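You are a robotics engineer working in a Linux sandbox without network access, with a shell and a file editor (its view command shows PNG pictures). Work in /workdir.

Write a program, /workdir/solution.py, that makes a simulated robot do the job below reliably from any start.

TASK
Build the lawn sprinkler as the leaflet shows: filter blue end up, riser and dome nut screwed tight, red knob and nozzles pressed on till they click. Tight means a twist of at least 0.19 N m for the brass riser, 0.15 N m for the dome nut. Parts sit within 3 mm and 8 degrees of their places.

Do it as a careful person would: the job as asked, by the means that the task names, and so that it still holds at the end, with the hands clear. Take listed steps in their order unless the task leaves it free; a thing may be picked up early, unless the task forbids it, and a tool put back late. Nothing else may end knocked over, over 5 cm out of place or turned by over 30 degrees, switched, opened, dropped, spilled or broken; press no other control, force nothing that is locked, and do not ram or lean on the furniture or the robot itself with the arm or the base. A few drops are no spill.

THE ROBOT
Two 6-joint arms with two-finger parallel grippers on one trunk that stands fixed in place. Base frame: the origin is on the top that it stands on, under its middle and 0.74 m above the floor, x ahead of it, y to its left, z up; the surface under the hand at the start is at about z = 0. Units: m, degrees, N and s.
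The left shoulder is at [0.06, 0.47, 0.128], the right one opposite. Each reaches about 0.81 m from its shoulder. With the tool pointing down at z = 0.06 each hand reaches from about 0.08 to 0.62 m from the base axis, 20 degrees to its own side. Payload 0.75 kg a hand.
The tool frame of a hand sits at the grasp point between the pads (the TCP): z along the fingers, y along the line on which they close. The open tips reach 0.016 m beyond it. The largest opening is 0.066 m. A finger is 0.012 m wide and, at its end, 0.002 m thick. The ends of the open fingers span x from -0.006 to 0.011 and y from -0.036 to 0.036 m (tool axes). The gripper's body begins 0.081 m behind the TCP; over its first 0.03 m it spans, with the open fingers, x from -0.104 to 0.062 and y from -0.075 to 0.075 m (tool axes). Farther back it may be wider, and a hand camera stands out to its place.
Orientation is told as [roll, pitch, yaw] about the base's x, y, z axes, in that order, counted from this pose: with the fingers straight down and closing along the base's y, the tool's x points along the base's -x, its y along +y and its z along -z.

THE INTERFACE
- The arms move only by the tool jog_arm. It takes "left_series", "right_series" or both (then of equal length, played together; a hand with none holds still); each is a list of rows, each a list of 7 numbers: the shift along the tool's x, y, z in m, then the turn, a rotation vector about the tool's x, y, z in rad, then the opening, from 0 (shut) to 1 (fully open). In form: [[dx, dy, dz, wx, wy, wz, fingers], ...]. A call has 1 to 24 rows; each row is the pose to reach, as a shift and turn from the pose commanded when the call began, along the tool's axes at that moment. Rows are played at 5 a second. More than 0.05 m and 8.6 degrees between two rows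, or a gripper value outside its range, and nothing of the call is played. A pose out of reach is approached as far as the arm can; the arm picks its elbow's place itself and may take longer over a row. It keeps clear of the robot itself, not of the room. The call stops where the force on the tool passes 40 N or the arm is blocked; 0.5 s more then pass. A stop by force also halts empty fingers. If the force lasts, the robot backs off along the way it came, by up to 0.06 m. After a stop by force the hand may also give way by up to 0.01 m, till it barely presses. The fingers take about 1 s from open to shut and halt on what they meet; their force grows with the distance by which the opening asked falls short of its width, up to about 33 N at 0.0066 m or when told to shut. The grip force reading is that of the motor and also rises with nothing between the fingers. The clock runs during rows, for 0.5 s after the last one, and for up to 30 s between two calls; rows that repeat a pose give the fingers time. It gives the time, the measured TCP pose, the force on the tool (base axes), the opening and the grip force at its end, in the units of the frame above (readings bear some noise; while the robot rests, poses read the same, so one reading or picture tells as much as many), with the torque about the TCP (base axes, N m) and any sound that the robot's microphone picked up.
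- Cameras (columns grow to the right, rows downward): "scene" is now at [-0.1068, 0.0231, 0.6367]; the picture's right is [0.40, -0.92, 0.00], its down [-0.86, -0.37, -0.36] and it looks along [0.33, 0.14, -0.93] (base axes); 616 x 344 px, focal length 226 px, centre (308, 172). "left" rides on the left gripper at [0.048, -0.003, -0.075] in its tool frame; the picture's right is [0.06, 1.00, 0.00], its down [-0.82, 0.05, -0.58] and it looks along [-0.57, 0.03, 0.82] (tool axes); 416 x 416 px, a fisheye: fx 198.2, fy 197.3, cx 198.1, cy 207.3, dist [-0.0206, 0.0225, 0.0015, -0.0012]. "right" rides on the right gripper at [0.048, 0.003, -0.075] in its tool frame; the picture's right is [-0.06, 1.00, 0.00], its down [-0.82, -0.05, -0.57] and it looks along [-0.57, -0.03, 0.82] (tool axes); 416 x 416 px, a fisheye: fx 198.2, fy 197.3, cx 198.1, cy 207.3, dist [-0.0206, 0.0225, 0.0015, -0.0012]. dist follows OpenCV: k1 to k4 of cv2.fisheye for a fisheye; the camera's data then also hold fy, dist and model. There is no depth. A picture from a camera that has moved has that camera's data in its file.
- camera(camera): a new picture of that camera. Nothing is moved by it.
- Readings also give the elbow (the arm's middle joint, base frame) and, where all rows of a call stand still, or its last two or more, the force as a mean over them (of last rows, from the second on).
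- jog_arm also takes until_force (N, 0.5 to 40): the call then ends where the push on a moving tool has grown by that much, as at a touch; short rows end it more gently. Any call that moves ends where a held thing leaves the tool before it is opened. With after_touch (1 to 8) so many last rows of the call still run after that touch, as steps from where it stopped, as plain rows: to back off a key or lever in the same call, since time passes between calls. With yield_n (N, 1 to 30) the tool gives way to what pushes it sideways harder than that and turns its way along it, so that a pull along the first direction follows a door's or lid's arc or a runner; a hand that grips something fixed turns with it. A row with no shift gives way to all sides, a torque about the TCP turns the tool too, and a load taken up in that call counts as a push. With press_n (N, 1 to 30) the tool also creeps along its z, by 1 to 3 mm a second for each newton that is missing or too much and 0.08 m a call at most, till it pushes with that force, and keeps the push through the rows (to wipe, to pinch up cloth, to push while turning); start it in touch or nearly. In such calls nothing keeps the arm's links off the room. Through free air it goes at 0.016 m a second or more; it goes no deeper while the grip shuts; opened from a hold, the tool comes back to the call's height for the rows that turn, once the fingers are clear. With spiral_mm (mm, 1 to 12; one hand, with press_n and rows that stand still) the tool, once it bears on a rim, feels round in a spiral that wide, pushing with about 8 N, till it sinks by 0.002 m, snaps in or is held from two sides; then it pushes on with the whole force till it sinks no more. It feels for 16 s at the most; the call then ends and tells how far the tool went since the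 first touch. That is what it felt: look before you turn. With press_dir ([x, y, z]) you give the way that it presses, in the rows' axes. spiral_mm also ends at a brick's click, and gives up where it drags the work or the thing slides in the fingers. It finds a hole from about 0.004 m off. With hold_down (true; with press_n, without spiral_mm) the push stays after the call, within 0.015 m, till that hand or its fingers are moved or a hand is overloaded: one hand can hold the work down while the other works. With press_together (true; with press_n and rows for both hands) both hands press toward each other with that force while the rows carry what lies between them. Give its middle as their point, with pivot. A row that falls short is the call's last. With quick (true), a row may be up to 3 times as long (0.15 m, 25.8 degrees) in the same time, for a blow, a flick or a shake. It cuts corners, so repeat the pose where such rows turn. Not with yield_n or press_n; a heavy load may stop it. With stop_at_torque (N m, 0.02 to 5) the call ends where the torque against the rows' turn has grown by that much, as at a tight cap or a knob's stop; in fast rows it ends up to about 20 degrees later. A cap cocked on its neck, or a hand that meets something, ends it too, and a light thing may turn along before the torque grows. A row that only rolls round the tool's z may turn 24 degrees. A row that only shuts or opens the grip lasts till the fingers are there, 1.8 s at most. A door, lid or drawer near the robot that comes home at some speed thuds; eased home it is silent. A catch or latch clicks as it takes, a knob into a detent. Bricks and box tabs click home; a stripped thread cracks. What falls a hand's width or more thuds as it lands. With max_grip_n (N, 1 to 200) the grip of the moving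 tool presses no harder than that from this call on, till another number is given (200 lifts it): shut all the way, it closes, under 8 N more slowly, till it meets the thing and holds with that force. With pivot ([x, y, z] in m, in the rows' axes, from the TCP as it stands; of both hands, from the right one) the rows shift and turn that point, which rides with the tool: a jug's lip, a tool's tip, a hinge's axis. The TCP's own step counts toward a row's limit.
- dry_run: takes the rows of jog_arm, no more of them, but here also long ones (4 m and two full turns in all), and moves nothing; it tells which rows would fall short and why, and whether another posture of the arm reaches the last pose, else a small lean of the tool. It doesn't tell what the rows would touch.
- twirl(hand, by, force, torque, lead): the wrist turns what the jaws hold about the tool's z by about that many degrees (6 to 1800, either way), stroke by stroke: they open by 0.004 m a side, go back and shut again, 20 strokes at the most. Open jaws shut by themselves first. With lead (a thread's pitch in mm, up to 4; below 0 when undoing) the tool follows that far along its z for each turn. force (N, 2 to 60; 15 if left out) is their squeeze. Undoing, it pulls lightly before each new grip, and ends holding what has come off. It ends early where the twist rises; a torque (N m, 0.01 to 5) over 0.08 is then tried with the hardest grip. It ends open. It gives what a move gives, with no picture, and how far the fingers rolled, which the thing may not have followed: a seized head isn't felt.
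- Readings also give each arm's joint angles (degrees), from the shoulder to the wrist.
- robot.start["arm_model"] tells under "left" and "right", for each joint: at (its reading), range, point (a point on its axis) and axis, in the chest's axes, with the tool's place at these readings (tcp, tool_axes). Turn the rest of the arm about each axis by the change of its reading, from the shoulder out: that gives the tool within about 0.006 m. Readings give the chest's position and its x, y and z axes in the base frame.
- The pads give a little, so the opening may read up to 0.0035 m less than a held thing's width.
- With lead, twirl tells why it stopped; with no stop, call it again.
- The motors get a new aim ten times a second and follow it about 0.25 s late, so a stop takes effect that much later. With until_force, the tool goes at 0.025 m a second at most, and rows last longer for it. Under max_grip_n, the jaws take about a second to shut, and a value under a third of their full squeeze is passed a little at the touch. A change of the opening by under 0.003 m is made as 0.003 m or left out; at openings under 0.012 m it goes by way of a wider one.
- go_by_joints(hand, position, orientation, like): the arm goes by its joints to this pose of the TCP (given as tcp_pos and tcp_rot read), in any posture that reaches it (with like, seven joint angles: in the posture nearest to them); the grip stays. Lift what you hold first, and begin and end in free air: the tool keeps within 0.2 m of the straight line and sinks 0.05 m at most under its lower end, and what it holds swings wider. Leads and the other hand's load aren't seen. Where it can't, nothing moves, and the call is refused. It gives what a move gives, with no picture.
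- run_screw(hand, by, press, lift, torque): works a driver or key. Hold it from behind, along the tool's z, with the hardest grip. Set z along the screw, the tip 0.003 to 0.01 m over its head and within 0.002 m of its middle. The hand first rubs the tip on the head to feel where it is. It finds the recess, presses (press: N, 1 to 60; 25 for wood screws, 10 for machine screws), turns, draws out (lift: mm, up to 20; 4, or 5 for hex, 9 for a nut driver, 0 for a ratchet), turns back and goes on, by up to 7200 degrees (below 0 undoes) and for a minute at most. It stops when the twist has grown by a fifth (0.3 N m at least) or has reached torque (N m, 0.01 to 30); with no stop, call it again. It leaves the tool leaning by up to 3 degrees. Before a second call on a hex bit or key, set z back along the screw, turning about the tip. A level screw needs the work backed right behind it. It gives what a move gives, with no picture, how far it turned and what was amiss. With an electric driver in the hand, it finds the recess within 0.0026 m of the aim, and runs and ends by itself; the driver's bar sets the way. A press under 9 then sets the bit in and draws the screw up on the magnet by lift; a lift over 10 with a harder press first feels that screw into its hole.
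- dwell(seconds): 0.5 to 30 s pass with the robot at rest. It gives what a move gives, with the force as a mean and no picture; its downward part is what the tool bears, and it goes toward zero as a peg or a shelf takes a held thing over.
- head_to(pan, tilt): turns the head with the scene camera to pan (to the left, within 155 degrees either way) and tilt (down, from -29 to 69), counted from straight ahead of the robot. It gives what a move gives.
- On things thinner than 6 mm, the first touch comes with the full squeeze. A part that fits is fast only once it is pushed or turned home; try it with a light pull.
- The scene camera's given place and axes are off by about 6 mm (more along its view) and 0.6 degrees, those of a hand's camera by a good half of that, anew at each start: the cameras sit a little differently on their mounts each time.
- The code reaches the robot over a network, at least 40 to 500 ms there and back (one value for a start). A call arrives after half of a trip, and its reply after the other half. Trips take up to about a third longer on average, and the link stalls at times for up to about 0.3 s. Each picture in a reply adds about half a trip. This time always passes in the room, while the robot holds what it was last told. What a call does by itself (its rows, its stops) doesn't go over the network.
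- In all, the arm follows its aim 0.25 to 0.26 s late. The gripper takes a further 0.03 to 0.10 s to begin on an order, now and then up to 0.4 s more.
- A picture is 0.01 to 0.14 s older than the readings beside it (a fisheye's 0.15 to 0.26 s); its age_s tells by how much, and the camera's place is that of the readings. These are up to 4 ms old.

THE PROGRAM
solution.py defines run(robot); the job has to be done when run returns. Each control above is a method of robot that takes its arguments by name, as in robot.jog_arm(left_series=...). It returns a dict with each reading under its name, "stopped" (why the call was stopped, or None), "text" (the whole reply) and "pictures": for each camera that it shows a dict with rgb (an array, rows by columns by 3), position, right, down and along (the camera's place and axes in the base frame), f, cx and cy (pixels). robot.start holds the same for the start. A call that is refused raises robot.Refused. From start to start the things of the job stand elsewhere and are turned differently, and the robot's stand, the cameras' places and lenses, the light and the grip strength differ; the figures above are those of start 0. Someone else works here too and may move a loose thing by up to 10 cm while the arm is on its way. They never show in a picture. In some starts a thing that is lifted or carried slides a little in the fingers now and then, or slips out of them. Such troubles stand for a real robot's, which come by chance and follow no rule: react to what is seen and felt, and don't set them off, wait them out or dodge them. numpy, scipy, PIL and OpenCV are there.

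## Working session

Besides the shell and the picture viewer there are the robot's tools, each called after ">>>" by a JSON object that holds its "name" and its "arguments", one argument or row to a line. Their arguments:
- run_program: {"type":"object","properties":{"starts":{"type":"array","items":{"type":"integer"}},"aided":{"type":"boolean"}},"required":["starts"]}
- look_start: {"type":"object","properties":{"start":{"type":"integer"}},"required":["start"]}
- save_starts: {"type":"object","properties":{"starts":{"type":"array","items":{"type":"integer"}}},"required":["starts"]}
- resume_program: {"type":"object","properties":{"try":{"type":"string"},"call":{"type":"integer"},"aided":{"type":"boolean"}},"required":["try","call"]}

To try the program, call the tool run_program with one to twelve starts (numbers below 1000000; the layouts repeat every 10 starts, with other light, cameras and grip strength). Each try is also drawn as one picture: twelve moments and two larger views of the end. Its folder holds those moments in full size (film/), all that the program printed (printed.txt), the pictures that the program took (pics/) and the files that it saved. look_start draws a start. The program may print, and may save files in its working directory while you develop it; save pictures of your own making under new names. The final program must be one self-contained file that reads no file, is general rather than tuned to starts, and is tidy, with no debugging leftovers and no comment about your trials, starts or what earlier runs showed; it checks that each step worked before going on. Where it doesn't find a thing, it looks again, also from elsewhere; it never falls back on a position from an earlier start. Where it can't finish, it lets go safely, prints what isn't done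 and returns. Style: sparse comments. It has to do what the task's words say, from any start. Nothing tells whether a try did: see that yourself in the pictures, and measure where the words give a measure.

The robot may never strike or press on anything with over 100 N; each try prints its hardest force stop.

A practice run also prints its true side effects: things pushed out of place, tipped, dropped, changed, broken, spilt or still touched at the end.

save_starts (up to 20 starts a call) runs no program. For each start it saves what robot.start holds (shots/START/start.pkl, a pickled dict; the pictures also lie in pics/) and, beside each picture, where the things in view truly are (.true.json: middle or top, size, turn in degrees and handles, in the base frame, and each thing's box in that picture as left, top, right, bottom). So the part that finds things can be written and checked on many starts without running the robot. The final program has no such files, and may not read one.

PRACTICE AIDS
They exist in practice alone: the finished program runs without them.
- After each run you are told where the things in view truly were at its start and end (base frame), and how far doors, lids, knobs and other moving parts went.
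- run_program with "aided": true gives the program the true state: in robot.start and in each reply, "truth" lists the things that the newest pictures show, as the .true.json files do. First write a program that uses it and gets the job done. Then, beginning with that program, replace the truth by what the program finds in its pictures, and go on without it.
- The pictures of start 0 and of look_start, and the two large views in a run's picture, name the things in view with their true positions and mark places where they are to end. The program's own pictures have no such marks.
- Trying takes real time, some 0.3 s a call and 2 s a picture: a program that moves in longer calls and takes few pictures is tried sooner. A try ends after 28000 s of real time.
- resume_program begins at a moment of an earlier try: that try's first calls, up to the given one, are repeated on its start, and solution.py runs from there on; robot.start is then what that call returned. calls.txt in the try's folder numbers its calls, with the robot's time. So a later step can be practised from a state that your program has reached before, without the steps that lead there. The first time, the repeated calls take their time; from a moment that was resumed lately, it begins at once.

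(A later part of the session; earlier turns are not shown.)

View /tmp/a.png

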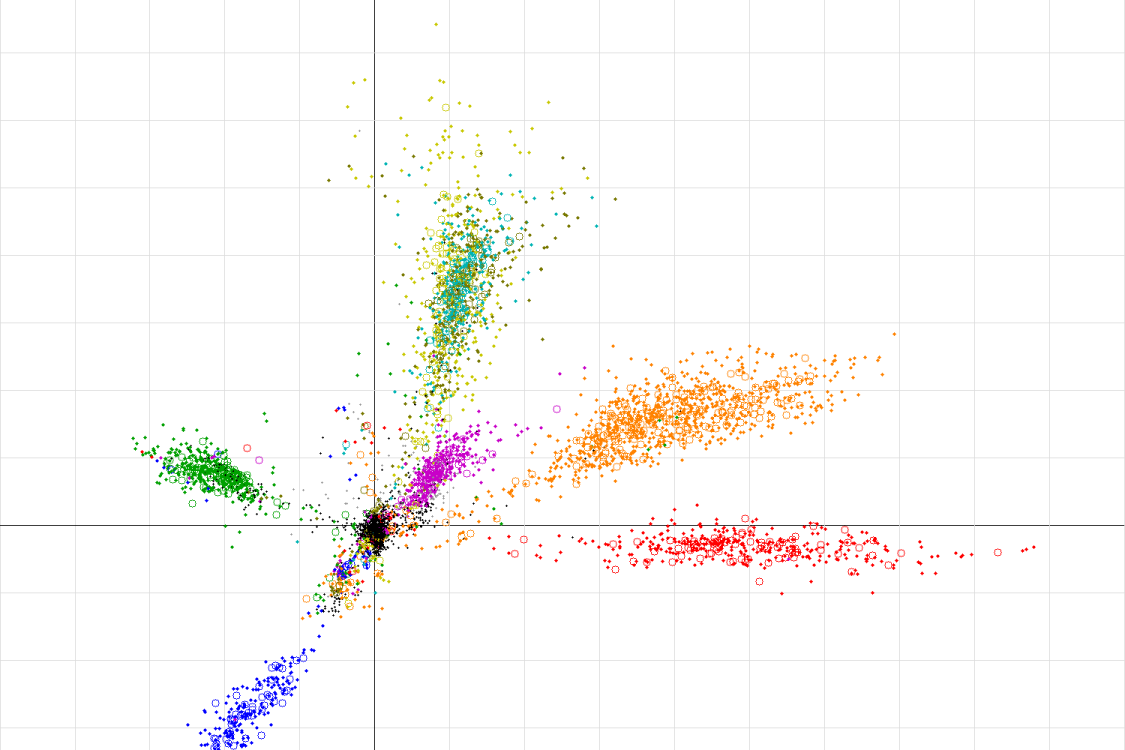

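```bash
cd /workdir; ls; ls dev; ls runs; cat dev/core.py
```

```text
dev
pics
runs
shots
solution.py
start0
arm0.py
base0.py
core.py
e1.py
e2.py
e3.py
e4.py
e5.py
e6.py
e7.py
kin.py
log0.py
parts.py
sight.py
tools.py
003_start16
004_start16
005_start16
007_start17
008_start17
009_start16
010_start16
from collections import namedtuple
from functools import cached_property, partial

import cv2
import numpy as np
from scipy.optimize import least_squares
from scipy.spatial import ConvexHull
from scipy.spatial.transform import Rotation as Rot

X, Y, Z = np.eye(3)
DOWN = np.diag([-1.0, 1.0, -1.0])
MM = 0.001


# ---------------------------------------------------------------- geometry

def unit(v):
    v = np.asarray(v, float)
    return v / np.maximum(np.linalg.norm(v, axis=-1, keepdims=True), 1e-12)


def turn(axis, degrees):
    return Rot.from_rotvec(unit(axis) * np.radians(degrees)).as_matrix()


def rotvec(R):
    return Rot.from_matrix(R).as_rotvec()


def frame(p=(0, 0, 0), R=None):
    T = np.eye(4)
    T[:3, 3] = p
    if R is not None:
        T[:3, :3] = R
    return T


def inv(T):
    return frame(-T[:3, :3].T @ T[:3, 3], T[:3, :3].T)


def apply(T, P):
    return np.asarray(P) @ T[:3, :3].T + T[:3, 3]


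def shifted(T, d):
    return frame(T[:3, 3] + d, T[:3, :3])


def twist(x):
    return frame(x[:3], Rot.from_rotvec(x[3:]).as_matrix())


def angle(a, b):
    return float(np.degrees(np.arccos(np.clip(unit(a) @ unit(b), -1, 1))))


def align(a, b):
    n = np.cross(a, b)
    if np.linalg.norm(n) < 1e-9:
        return np.eye(3) if np.dot(a, b) > 0 else turn(np.cross(a, [0.3, 0.5, 0.81]), 180)
    return turn(n, angle(a, b))


def heading(degrees):
    return np.array([np.cos(np.radians(degrees)), np.sin(np.radians(degrees)), 0.0 * degrees])


def bearing(v):
    return float(np.degrees(np.arctan2(v[1], v[0])))


def wrap(degrees, period=360.0):
    return (degrees + period / 2) % period - period / 2


# ---------------------------------------------------------------- pictures

TABLE, GREEN, BRASS, RED, ORANGE, BLUE, WHITE, WOOD, DARK, GREY = range(10)


def ramp(v, lo, hi):
    return np.clip((v - lo) / (hi - lo), 0, 1)


class View:
    """One picture: its lens, its stated pose and a score for each colour."""

    def __init__(self, pic):
        self.pose = frame(pic['position'], Rot.from_matrix(np.column_stack(
            [pic['right'], pic['down'], pic['along']])).as_matrix())
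        self.f = np.array([pic['f'], pic.get('fy', pic['f'])], float)
        self.c = np.array([pic['cx'], pic['cy']], float) - 0.5
        self.dist = np.array(pic['dist'], float) if pic.get('model') == 'fisheye' else None
        self.raw = np.asarray(pic['rgb'])
        self.size = np.array(self.raw.shape[1::-1])
        self.rgb = self._balanced(self.raw.astype(np.float32))
        self.colour = self._scores(cv2.GaussianBlur(self.rgb, (0, 0), 0.6))
        self.free = np.ones(self.raw.shape[:2], np.float32)
        self.clutter = []

    def hide(self, solids, pose):
        """Leaves out of any search what these solids cover."""
        px = np.stack(np.meshgrid(*[np.arange(n // 2) * 2 + 0.5 for n in self.size]), -1)
        hit = np.isfinite(cast([(solids, inv(self.pose) @ pose)], self.rays(px).reshape(-1, 3))[0])
        cover = cv2.dilate(hit.reshape(px.shape[:2]).astype(np.float32), np.ones((3, 3)))
        self.free *= 1 - cv2.resize(cover, tuple(self.size))

    @staticmethod
    def _balanced(rgb):
        px = rgb[::2, ::2].reshape(-1, 3) + 4
        px = px[(px.min(1) > 55) & (px.max(1) < 252)]
        if len(px) < 100:
            return rgb
        chroma = np.log(px[:, [0, 2]] / px[:, [1]])
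        mode = np.array([0.08, -0.12])
        for reach in (0.3, 0.2, 0.12, 0.12):
            near = np.linalg.norm(chroma - mode, axis=1) < reach
            if near.sum() > 50:
                mode = np.median(chroma[near], axis=0)
        return rgb * np.exp([0.07 - mode[0], 0, -0.1 - mode[1]]).astype(np.float32)

    @staticmethod
    def _scores(rgb):
        r, g, b = np.moveaxis(np.log(rgb + 8), 2, 0)
        rg, gb, top = r - g - 0.07, g - b - 0.1, rgb.max(2)
        hue = np.degrees(np.arctan2(gb, rg))
        sat = np.hypot(rg, gb)
        s = np.zeros(rgb.shape[:2] + (10,), np.float32)
        s[..., GREEN] = ramp(-rg, 0.08, 0.3) * ramp(gb, -0.2, -0.05)
        s[..., BLUE] = ramp(-gb, 0.15, 0.45) * ramp(-rg, 0.0, 0.2)
        s[..., BRASS] = ramp(gb, 0.18, 0.6) * ramp(hue, 48, 62) * ramp(-hue, -112, -100)
        s[..., RED] = ramp(rg, 0.25, 0.7) * ramp(-hue, -22, -10) * ramp(hue, -50, -30)
        s[..., ORANGE] = ramp(rg, 0.15, 0.5) * ramp(hue, 8, 18) * ramp(-hue, -60, -48)
        s[..., WOOD] = ramp(sat, 0.12, 0.3) * ramp(-sat, -0.9, -0.6) * ramp(hue, 25, 40) * ramp(-hue, -85, -70)
        plain = ramp(-sat, -0.32, -0.14)
        level = np.median(top[(top > 60) & (sat < 0.2)]) if ((top > 60) & (sat < 0.2)).any() else 150
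        s[..., DARK] = ramp(-top / level, -0.55, -0.35) * ramp(-sat, -0.55, -0.3)
        s[..., WHITE] = plain * ramp(top / level, 0.85, 1.35)
        s[..., TABLE] = s[..., GREY] = plain * (1 - s[..., DARK])
        return s

    def project(self, P):
        """Pixels of points given in the camera's own frame."""
        P = np.asarray(P, float)
        if self.dist is None:
            return P[..., :2] / np.maximum(P[..., 2:], 1e-6) * self.f + self.c
        r = np.maximum(np.hypot(P[..., 0], P[..., 1]), 1e-12)
        return P[..., :2] * (self._bend(np.arctan2(r, P[..., 2])) / r)[..., None] * self.f + self.c

    def _bend(self, t):
        k, u = self.dist, t * t
        return t * (1 + u * (k[0] + u * (k[1] + u * (k[2] + u * k[3]))))

    def rays(self, px):
        q = (np.asarray(px, float) - self.c) / self.f
        if self.dist is None:
            return unit(np.concatenate([q, np.ones_like(q[..., :1])], -1))
        r = np.maximum(np.linalg.norm(q, axis=-1), 1e-12)
        t = np.minimum(r, 1.6)
        for _ in range(5):
            t = t * np.minimum(r, 1.6) / self._bend(t)
        return np.concatenate([q * (np.sin(t) / r)[..., None], np.cos(t)[..., None]], -1)

    def inside(self, px, margin=3):
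        ok = np.all((px > margin) & (px < self.size - 1 - margin), -1)
        if self.dist is not None:
            ok &= np.linalg.norm(px - self.c, axis=-1) < 205 - margin
        return ok

    def sample(self, image, px):
        px = np.asarray(px, np.float32)
        x0 = np.clip(np.floor(px[..., 0]).astype(int), 0, self.size[0] - 2)
        y0 = np.clip(np.floor(px[..., 1]).astype(int), 0, self.size[1] - 2)
        a, b = np.clip(px[..., 0] - x0, 0, 1), np.clip(px[..., 1] - y0, 0, 1)
        if image.ndim == 3:
            a, b = a[..., None], b[..., None]
        return ((image[y0, x0] * (1 - a) + image[y0, x0 + 1] * a) * (1 - b)
                + (image[y0 + 1, x0] * (1 - a) + image[y0 + 1, x0 + 1] * a) * b)


# ---------------------------------------------------------------- solids

class Lathe:
    """A solid of revolution; the profile lists (radius, height, colour of the next face) in mm."""

    def __init__(self, profile, at=(0, 0, 0), axis=Z, traced=True):
        self.T = frame(np.array(at, float) * MM, align(Z, axis))
        p = np.array([q[:2] for q in profile], float) * MM
        self.r0, self.z0, self.r1, self.z1 = p[:-1, 0], p[:-1, 1], p[1:, 0], p[1:, 1]
        self.colours = np.array([q[2] for q in profile[:-1]])
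        self.rims = p[p[:, 0] > 0]
        self.traced = traced
        self.centre = np.array([0, 0, (p[:, 1].min() + p[:, 1].max()) / 2])
        self.reach = np.hypot(p[:, 0], p[:, 1] - self.centre[2]).max()

    def cast(self, o, d):
        dz = np.where(np.abs(d[:, 2:]) < 1e-9, 1e-9, d[:, 2:])
        flat = np.abs(self.z1 - self.z0) < 1e-7
        k = (self.r1 - self.r0) / np.where(flat, 1, self.z1 - self.z0)
        ro = self.r0 + k * (o[2] - self.z0)
        dd, od, oo = (d[:, :2] ** 2).sum(1, keepdims=True), d[:, :2] @ o[:2, None], o[:2] @ o[:2]
        a, b, c = dd - (k * dz) ** 2, od - ro * k * dz, oo - ro ** 2
        a = np.where(np.abs(a) < 1e-12, 1e-12, a)
        disc = b * b - a * c
        root = np.sqrt(np.maximum(disc, 0))
        best = np.full(a.shape, np.inf)
        for t in ((-b - root) / a, (-b + root) / a):
            z = o[2] + t * dz
            ok = ~flat & (disc > 0) & (t > 0) & ((z - self.z0) * (z - self.z1) <= 0)
            best = np.where(ok, np.minimum(best, t), best)
        t = (self.z0 - o[2]) / dz
        r = np.sqrt(np.maximum(oo + 2 * t * od + t * t * dd, 0))
        best = np.where(flat & (t > 0) & ((r - self.r0) * (r - self.r1) <= 0), t, best)
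        face = best.argmin(1)
        return best.min(1), self.colours[face]

    def contour(self, o, spacing):
        P, D = [], []
        for r, z in self.rims:
            a = np.linspace(0, 2 * np.pi, int(np.clip(2 * np.pi * r / spacing, 16, 150)), endpoint=False)
            P.append(np.column_stack([r * np.cos(a), r * np.sin(a), np.full(len(a), z)]))
            D.append(np.column_stack([-np.sin(a), np.cos(a), 0 * a]))
        for r0, z0, r1, z1 in zip(self.r0, self.z0, self.r1, self.z1):
            if abs(z1 - z0) < 1e-7:
                continue
            c = (r0 + (r1 - r0) / (z1 - z0) * (o[2] - z0)) / max(np.hypot(o[0], o[1]), 1e-9)
            if abs(c) >= 1:
                continue
            n = int(max(1, round(np.hypot(r1 - r0, z1 - z0) / spacing)))
            s = (np.arange(n)[:, None] + 0.5) / n
            for a in np.arctan2(o[1], o[0]) + np.arccos(c) * np.array([1, -1]):
                e = np.array([np.cos(a), np.sin(a), 0])
                p0, p1 = r0 * e + z0 * Z, r1 * e + z1 * Z
                P.append(p0 + s * (p1 - p0))
                D.append(np.tile(unit(p1 - p0), (n, 1)))
        return np.vstack(P), np.vstack(D)


class Block:
    """A convex solid spanned by its corners, in mm."""

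    def __init__(self, corners, colour, traced=True):
        pts = np.array(corners, float) * MM
        hull = ConvexHull(pts)
        self.T, self.colour, self.traced = np.eye(4), colour, traced
        self.planes = np.unique(hull.equations.round(7), axis=0)
        self.centre = pts.mean(0)
        self.reach = np.linalg.norm(pts - self.centre, axis=1).max()
        self.edges = []
        for i, (face, others) in enumerate(zip(hull.simplices, hull.neighbors)):
            for k, j in enumerate(others):
                if j > i and hull.equations[i, :3] @ hull.equations[j, :3] < 0.9999:
                    self.edges.append(pts[np.delete(face, k)])

    def cast(self, o, d):
        slope = d @ self.planes[:, :3].T
        t = -(self.planes[:, :3] @ o + self.planes[:, 3]) / np.where(np.abs(slope) < 1e-12, 1e-12, slope)
        enter = np.where(slope < 0, t, -np.inf).max(1)
        leave = np.where(slope >= 0, t, np.inf).min(1)
        return np.where((enter < leave) & (enter > 0), enter, np.inf), np.full(len(d), self.colour)

    def contour(self, o, spacing):
        P, D = [], []
        for a, b in self.edges:
            n = int(np.clip(np.linalg.norm(b - a) / spacing, 1, 60))
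            P.append(a + (np.arange(n)[:, None] + 0.5) / n * (b - a))
            D.append(np.tile(unit(b - a), (n, 1)))
        return np.vstack(P), np.vstack(D)


def cast(items, rays):
    """Depth, colour and item met by each ray; items are (solids, pose in the camera's frame)."""
    depth, colour, owner = np.full(len(rays), np.inf), np.full(len(rays), TABLE), np.full(len(rays), -1)
    for i, (solids, T) in enumerate(items):
        for solid in solids:
            A = T @ solid.T
            c = apply(A, solid.centre)
            near = np.flatnonzero(c @ c - np.maximum(rays @ c, 0) ** 2 < solid.reach ** 2)
            if len(near):
                t, col = solid.cast(inv(A)[:3, 3], rays[near] @ A[:3, :3])
                hit = t < depth[near]
                depth[near[hit]], colour[near[hit]], owner[near[hit]] = t[hit], col[hit], i
    return depth, colour, owner


def outline(view, items, index, step=2.0):
    """Points of one item where the picture should change colour: place, normal and both colours."""
    solids, T = items[index]
    P, D = [], []
    for solid in solids:
        if solid.traced:
            A = T @ solid.T
            far = np.linalg.norm(apply(A, solid.centre))
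            p, d = solid.contour(inv(A)[:3, 3], step * far / view.f[0])
            P.append(apply(A, p))
            D.append(d @ A[:3, :3].T)
    P, D = np.vstack(P), np.vstack(D)
    px = view.project(P)
    normal = unit(view.project(P + D * 1e-4) - px)[:, ::-1] * [1, -1]
    keep = view.inside(px) & (P[:, 2] > 0.005)
    P, px, normal = P[keep], px[keep], normal[keep]
    n = len(P)
    depth, colour, owner = (v.reshape(2, n) for v in cast(
        items, view.rays(np.vstack([px - 0.08 * normal, px + 0.08 * normal]))))
    far = np.linalg.norm(P, axis=1)
    keep = ((colour[0] != colour[1]) & (np.abs(depth.min(0) - far) < 0.025 * far)
            & (owner[depth.argmin(0), np.arange(n)] == index))
    P, px, normal, colour = P[keep], px[keep], normal[keep], colour[:, keep]
    wider = cast(items, view.rays(np.vstack([px - 1.8 * normal, px + 1.8 * normal])))[1].reshape(2, -1)
    keep = (wider == colour).all(0)
    return P[keep], px[keep], normal[keep], colour[:, keep]


def find_edges(view, px, normal, colour, reach):
    """Offset along each normal to the best matching edge, and how good the match is."""
    pad = 4
    s = np.arange(-2 * reach - pad, 2 * reach + pad + 1) * 0.5
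    line = px[:, None] + s[None, :, None] * normal[:, None]
    rgb = view.sample(view.rgb, line)
    scores = view.sample(view.colour, line)
    row = np.arange(len(px))
    a, b = scores[row, :, colour[0]], scores[row, :, colour[1]]
    n = len(s) - 2 * pad

    def at(v, k):
        return v[:, pad + k:pad + k + n]

    def before(v):
        return (at(v, -4) + at(v, -3)) / 2

    def after(v):
        return (at(v, 4) + at(v, 3)) / 2

    drop, rise = np.clip(before(a) - after(a), 0, 1), np.clip(after(b) - before(b), 0, 1)
    vague = np.isin(colour, (TABLE, GREY))
    match = np.where(vague[:1].T, rise * (0.4 + 0.6 * before(a)),
                     np.where(vague[1:].T, drop * (0.4 + 0.6 * after(b)), np.sqrt(drop * rise)))
    hidden = np.maximum(before(scores[..., DARK]), after(scores[..., DARK]))
    match *= np.where((colour == DARK).any(0)[:, None], 1, 1 - 0.9 * hidden)
    slope = np.linalg.norm(at(rgb, 1) - at(rgb, -1), axis=2)
    merit = match * np.sqrt(slope) * (1 - 0.3 * (s[pad:-pad] / reach) ** 2)
    k = merit.argmax(1)
    window = rgb[row[:, None], k[:, None] + np.arange(2 * pad + 1)]
    lo, hi = window[:, :2].mean(1), window[:, -2:].mean(1)
    mix = np.einsum('nkc,nc->nk', window - lo[:, None], hi - lo) / (((hi - lo) ** 2).sum(1)[:, None] + 1e-6)
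    offset = s[pad + k] - 0.5 * (np.clip(mix[:, 1:-1], -0.1, 1.1) - 0.5).sum(1)
    return offset, match[row, k]
```

```bash
cd /workdir; cat dev/kin.py; cat dev/parts.py
```

```text
# ---------------------------------------------------------------- the arm's kinematics

LIMITS = np.array([[-170, 170], [-100, 68], [22, 170], [-130, 130], [14, 122], [-170, 170]], float)
LINKS = np.array([[0, 0, 0], [0, 0, 0], [0.05955, 0, 0.3], [0, 0, 0.2], [0, 0, 0.1], [0, 0, 0.105]])
TOOL = 0.0948


def about(axis, degrees):
    a = np.radians(degrees)
    i, j, k = (2, 0, 1) if axis == 'y' else (0, 1, 2)
    R = np.zeros(np.shape(a) + (3, 3))
    R[..., i, i] = R[..., j, j] = np.cos(a)
    R[..., j, i], R[..., i, j], R[..., k, k] = np.sin(a), -np.sin(a), 1
    return R


class Chain:
    def __init__(self, shoulder, sense):
        self.shoulder, self.sense = np.array(shoulder, float), sense

    def links(self, q):
        """Origins and axes of the six links, for one posture or for many."""
        q = np.asarray(q, float)
        p, R, points, axes = self.shoulder + np.zeros(q.shape[:-1] + (3,)), np.eye(3), [], []
        for j, kind in enumerate('zyyzyz'):
            p = p + R @ LINKS[j]
            R = R @ about(kind, q[..., j] * (1 if kind == 'y' else self.sense))
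            points.append(p)
            axes.append(R)
        return points, axes

    def joints(self, q):
        """Points and axes of the six joints, and the tool's pose."""
        points, R = self.links(q)
        axes = [r[:, 1] if kind == 'y' else r[:, 2] * self.sense for r, kind in zip(R, 'zyyzyz')]
        return np.array(points), np.array(axes), frame(points[5] + R[5][:, 2] * TOOL, R[5])

    def fk(self, q):
        return self.joints(q)[2]

    def jacobian(self, q, point=None):
        points, axes, T = self.joints(q)
        return np.vstack([np.cross(axes, (T[:3, 3] if point is None else point) - points).T, axes.T])

    def ik(self, T, near=None):
        """Joint angles for a pose, or None out of reach. The rolls stay near those of `near`."""
        w = T[:3, 3] - T[:3, 2] * (TOOL + LINKS[5, 2]) - self.shoulder
        upper, fore = np.linalg.norm(LINKS[2]), LINKS[3, 2] + LINKS[4, 2]
        kink = np.degrees(np.arctan2(LINKS[2, 0], LINKS[2, 2]))
        c = (w @ w - upper ** 2 - fore ** 2) / (2 * upper * fore)
        if abs(c) > 1:
            return None
        bend, swing = np.arccos(c), bearing(w)
        lift = np.degrees(np.arctan2(np.hypot(w[0], w[1]), w[2])
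                          - np.arctan2(fore * np.sin(bend), upper + fore * c)) - kink
        elbow = np.degrees(bend) + kink
        W = (about('z', swing) @ about('y', lift + elbow)).T @ T[:3, :3]
        q = np.array([swing, lift, elbow, bearing(W[:, 2]), np.degrees(np.arccos(np.clip(W[2, 2], -1, 1))),
                      bearing([-W[2, 0], W[2, 1]])])
        q[[0, 3, 5]] *= self.sense
        if near is not None:
            q[[0, 3, 5]] = near[[0, 3, 5]] + wrap(q[[0, 3, 5]] - near[[0, 3, 5]])
        return q


def read_pose(reading, hand):
    return frame(reading[hand + '_tcp_pos'],
                 Rot.from_euler('xyz', reading[hand + '_tcp_rot'], degrees=True).as_matrix() @ DOWN)


def read_joints(reading, hand):
    return np.delete(np.array(reading[hand + '_joint angles'], float), 2)


def grip_axes(azimuth, pitch=0.0):
    """Tool axes: the camera looks toward `azimuth`, and `pitch` swings the fingers that way."""
    return turn(Z, azimuth) @ turn(Y, -pitch) @ DOWN


# ---------------------------------------------------------------- the things

class Stance:
    """A way of resting on the table, with points that show the thing and points beside it."""

    def __init__(self, solids, colours, pose, period, cell):
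        self.pose, self.period, self.cell = pose, period, cell * MM
        extent = max(np.linalg.norm(apply(pose @ s.T, s.centre)[:2]) + s.reach for s in solids) + 0.015
        pitch = self.cell / 3
        line = np.arange(-extent, extent, pitch)
        grid = np.stack(np.meshgrid(line, line, [0.0]), -1).reshape(-1, 3)
        depth, colour, _ = cast([(solids, shifted(pose, -10 * Z))], unit(grid - 10 * Z))
        solid = np.isfinite(depth).reshape(len(line), -1)
        grid[:, 2] = np.where(solid.ravel(), 10 - depth, 0)
        grid[:, 2] = np.maximum(grid[:, 2] - 0.003, 0.7 * grid[:, 2])
        self.marks = []
        for c in colours:
            own = (colour == c).reshape(solid.shape)
            core = cv2.distanceTransform(own.astype(np.uint8), cv2.DIST_L2, 3).ravel() * pitch
            inner = grid[core > min(0.002, 0.6 * core.max())]
            away = cv2.distanceTransform((~own).astype(np.uint8), cv2.DIST_L2, 3).ravel() * pitch
            outer = grid[(away > 1.3 * self.cell) & (away < 2.6 * self.cell)] * [1, 1, 0] + 0.7 * inner[:, 2].mean() * Z
            self.marks.append((c, scatter(inner, 36), scatter(outer, 36)))
        inner = self.marks[0][1]
        self.core = inner[np.argsort(np.linalg.norm(inner[:, :2], axis=1))[:4]]


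def scatter(points, count):
    chosen, far = [0], np.full(len(points), np.inf)
    while len(chosen) < min(count, len(points)):
        far = np.minimum(far, np.linalg.norm(points[:, :2] - points[chosen[-1], :2], axis=1))
        chosen.append(far.argmax())
    return points[chosen]


def lying(radius, middle, droop=0.0):
    return frame(radius * MM * Z, turn(Y, 90 + droop)) @ frame(-middle * MM * Z)


class Kind:
    """A sort of thing. Its frame has z along its axis, from the lower end; sizes are in mm."""

    def __init__(self, name, solids, colours, rests, bulk, hold=0.0, width=0.0, cell=3.0):
        self.name, self.solids, self.colours, self.rests, self.cell = name, solids, colours, rests, cell
        self.bulk, self.hold, self.width = np.array(bulk, float) * MM, hold * MM, width * MM
        self.middle = self.bulk[:, :3].mean(0)

    @cached_property
    def stances(self):
        return [Stance(self.solids, self.colours, pose, period, self.cell) for pose, period in self.rests]


def prism(radius, z0, z1, sides):
    return [radius * heading(360 * (k + 0.5) / sides) + z * Z for k in range(sides) for z in (z0, z1)]


def box(xs, ys, zs):
    return [(x, y, z) for x in xs for y in ys for z in zs]


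UPRIGHT = (np.eye(4), 0)
STEM = np.array([62.3, 0, 0])
BARBS = [68 * heading(a) for a in (0, 120, 240)]

FOOT = Kind('foot', [
    Lathe([(0, 0, GREEN), (85, 0, GREEN), (85, 6.2, GREEN), (21, 24, GREEN), (21, 34, GREEN), (10.6, 34, GREEN),
           (10.6, 45.5, BRASS), (7.05, 45.5, DARK), (7.05, 20, DARK), (0, 20, DARK)]),
    Lathe([(10, 15, GREEN), (10, 95.6, ORANGE), (12.8, 95.6, ORANGE), (12.8, 104, ORANGE), (7.8, 104, ORANGE),
           (7.8, 127, ORANGE), (0, 127, ORANGE)], (0, 0, 16.8), X),
    Lathe([(11, 10, GREEN), (11, 34.4, GREEN), (2.9, 34.4, BRASS), (2.9, 44, BRASS), (0, 44, BRASS)], STEM)],
    (GREEN, ORANGE), [(np.eye(4), 360)], [(0, 0, 20, 85)], cell=7)
KNOB = Kind('red knob', [Lathe([(0, 0, RED), (15, 0, RED), (15, 14.5, RED), (13.6, 16, RED), (0, 16, RED)])],
            (RED,), [UPRIGHT, (lying(15, 8), 360)], [(0, 0, 8, 16)], hold=7.5, width=30, cell=4)
FILTER = Kind('filter', [Lathe([(0, 0, GREY), (5, 0, GREY), (6.2, 3, GREY), (6.2, 24, BLUE), (6.4, 24, BLUE),
                                (6.4, 36, BLUE), (0, 36, BLUE)])],
              (BLUE,), [UPRIGHT, (lying(6.4, 30), 360)], [(0, 0, z, 7) for z in (6, 18, 30)], hold=31, width=13)
RISER = Kind('riser', [
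    Block(prism(18.47, 0, 32, 6), BRASS),
    Lathe([(8.5, 31, BRASS), (8.5, 60, BRASS), (12, 60, BRASS), (12, 64, BRASS), (4.2, 64, BRASS),
           (4.2, 113, BRASS), (0, 113, BRASS)])],
    (BRASS,), [(lying(14.5, 45, 6), 360), (np.eye(4), 60)],
    [(0, 0, 16, 20), (0, 0, 45, 10), (0, 0, 62, 12), (0, 0, 80, 6), (0, 0, 94, 6), (0, 0, 108, 6)],
    hold=44, width=17, cell=4)
BUSH = Kind('bush', [Lathe([(5.2, 0, WHITE), (12, 0, WHITE), (12, 8, WHITE), (5.2, 8, WOOD), (5.2, 0, WOOD)])],
            (WHITE,), [(frame(14 * MM * Z), 0), UPRIGHT, (lying(12, 4), 180)], [(0, 0, 4, 12)], hold=4.8, width=24)
ROTOR = Kind('rotor', [Lathe([(0, 0, BRASS), (16, 0, BRASS), (16, 28, BRASS), (4.6, 28, DARK), (4.6, 1, DARK),
                              (0, 1, DARK)])]
             + [Lathe([(3.55, 10, BRASS), (3.55, 64, BRASS)], (0, 0, 5.8), b) for b in BARBS]
             + [Lathe([(0, 5, BRASS), (3.6, 5, BRASS), (3.6, 20, BRASS), (7.9, 20, BRASS), (7.9, 23.8, BRASS),
                       (3.05, 23.8, BRASS), (3.05, 31.6, BRASS), (0, 31.6, BRASS)], b) for b in BARBS],
             (BRASS,), [(np.eye(4), 120)],
             [(0, 0, 14, 17)] + [(*(f * b[:2]), z, r) for b in BARBS
                                 for f, z, r in ((0.45, 6, 5), (0.7, 6, 5), (1, 8, 7), (1, 24, 9))],
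             hold=19, width=32, cell=4)
NUT = Kind('dome nut', [Lathe([(0, 0, BRASS), (14.2, 0, BRASS), (14.2, 11.7, BRASS), (11.2, 18, BRASS),
                               (7, 21.5, BRASS), (0, 23, BRASS)])],
           (BRASS,), [UPRIGHT, (lying(14.2, 9), 360)], [(0, 0, 10, 15)], hold=6.5, width=28.4, cell=4)
NOZZLE = Kind('nozzle', [Lathe([(0, 0, ORANGE), (7.9, 0, ORANGE), (7.9, 15, ORANGE), (4.8, 21, ORANGE),
                                (0, 21, ORANGE)])],
              (ORANGE,), [(lying(8, 10), 360), UPRIGHT], [(0, 0, 7, 9), (0, 0, 14, 8)], hold=8.5, width=16)
BOARD = Kind('board', [Block(box((-75, 75), (-22, 22), (0, 5)), WOOD), Block(box((-75, -31), (-22, 22), (0, 20)), WOOD)],
             (WOOD,), [(np.eye(4), 360)], [(0, 0, 0, 75)], cell=5)

# The leaflet leans on a stand that faces its own x; the ellipses are its green drawings.
EASEL = np.array([[0.098, 0.0], [-0.058, 0.268], [-0.098, 0.0]])
EASEL_HALF = 0.211
DRAWINGS = np.array([[-159, 222, 38, 19], [-72, 201, 28, 13], [45, 200, 40, 13], [144, 201, 22, 11],
                     [-57, 114, 20, 9], [-159, 27, 18, 9], [-34, 31, 28, 13], [114, 50, 30, 33]]) * MM
LEAFLET = [Block([(x / MM, y / MM, z / MM) for x, z in EASEL for y in (-EASEL_HALF, EASEL_HALF)], WHITE, False)]


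def fingers(gap):
    h = gap / MM / 2
    blades = [[(x, s * (h + y), 16) for x in (-1.6, 8.2) for y in (0.2, 1.8)]
              + [(x, s * (h + y), -14) for x in (-12, 14.4) for y in (3.1, 15)] for s in (1, -1)]
    roots = [[(x, s * (h + y), -13.9) for x in (-12, 14.4) for y in (3.1, 15)]
             + [(x, s * (h + y), -55) for x in (-27, 28) for y in (5, 32)] for s in (1, -1)]
    return [Block(b, DARK) for b in blades] + [Block(b, DARK, False) for b in roots]
```

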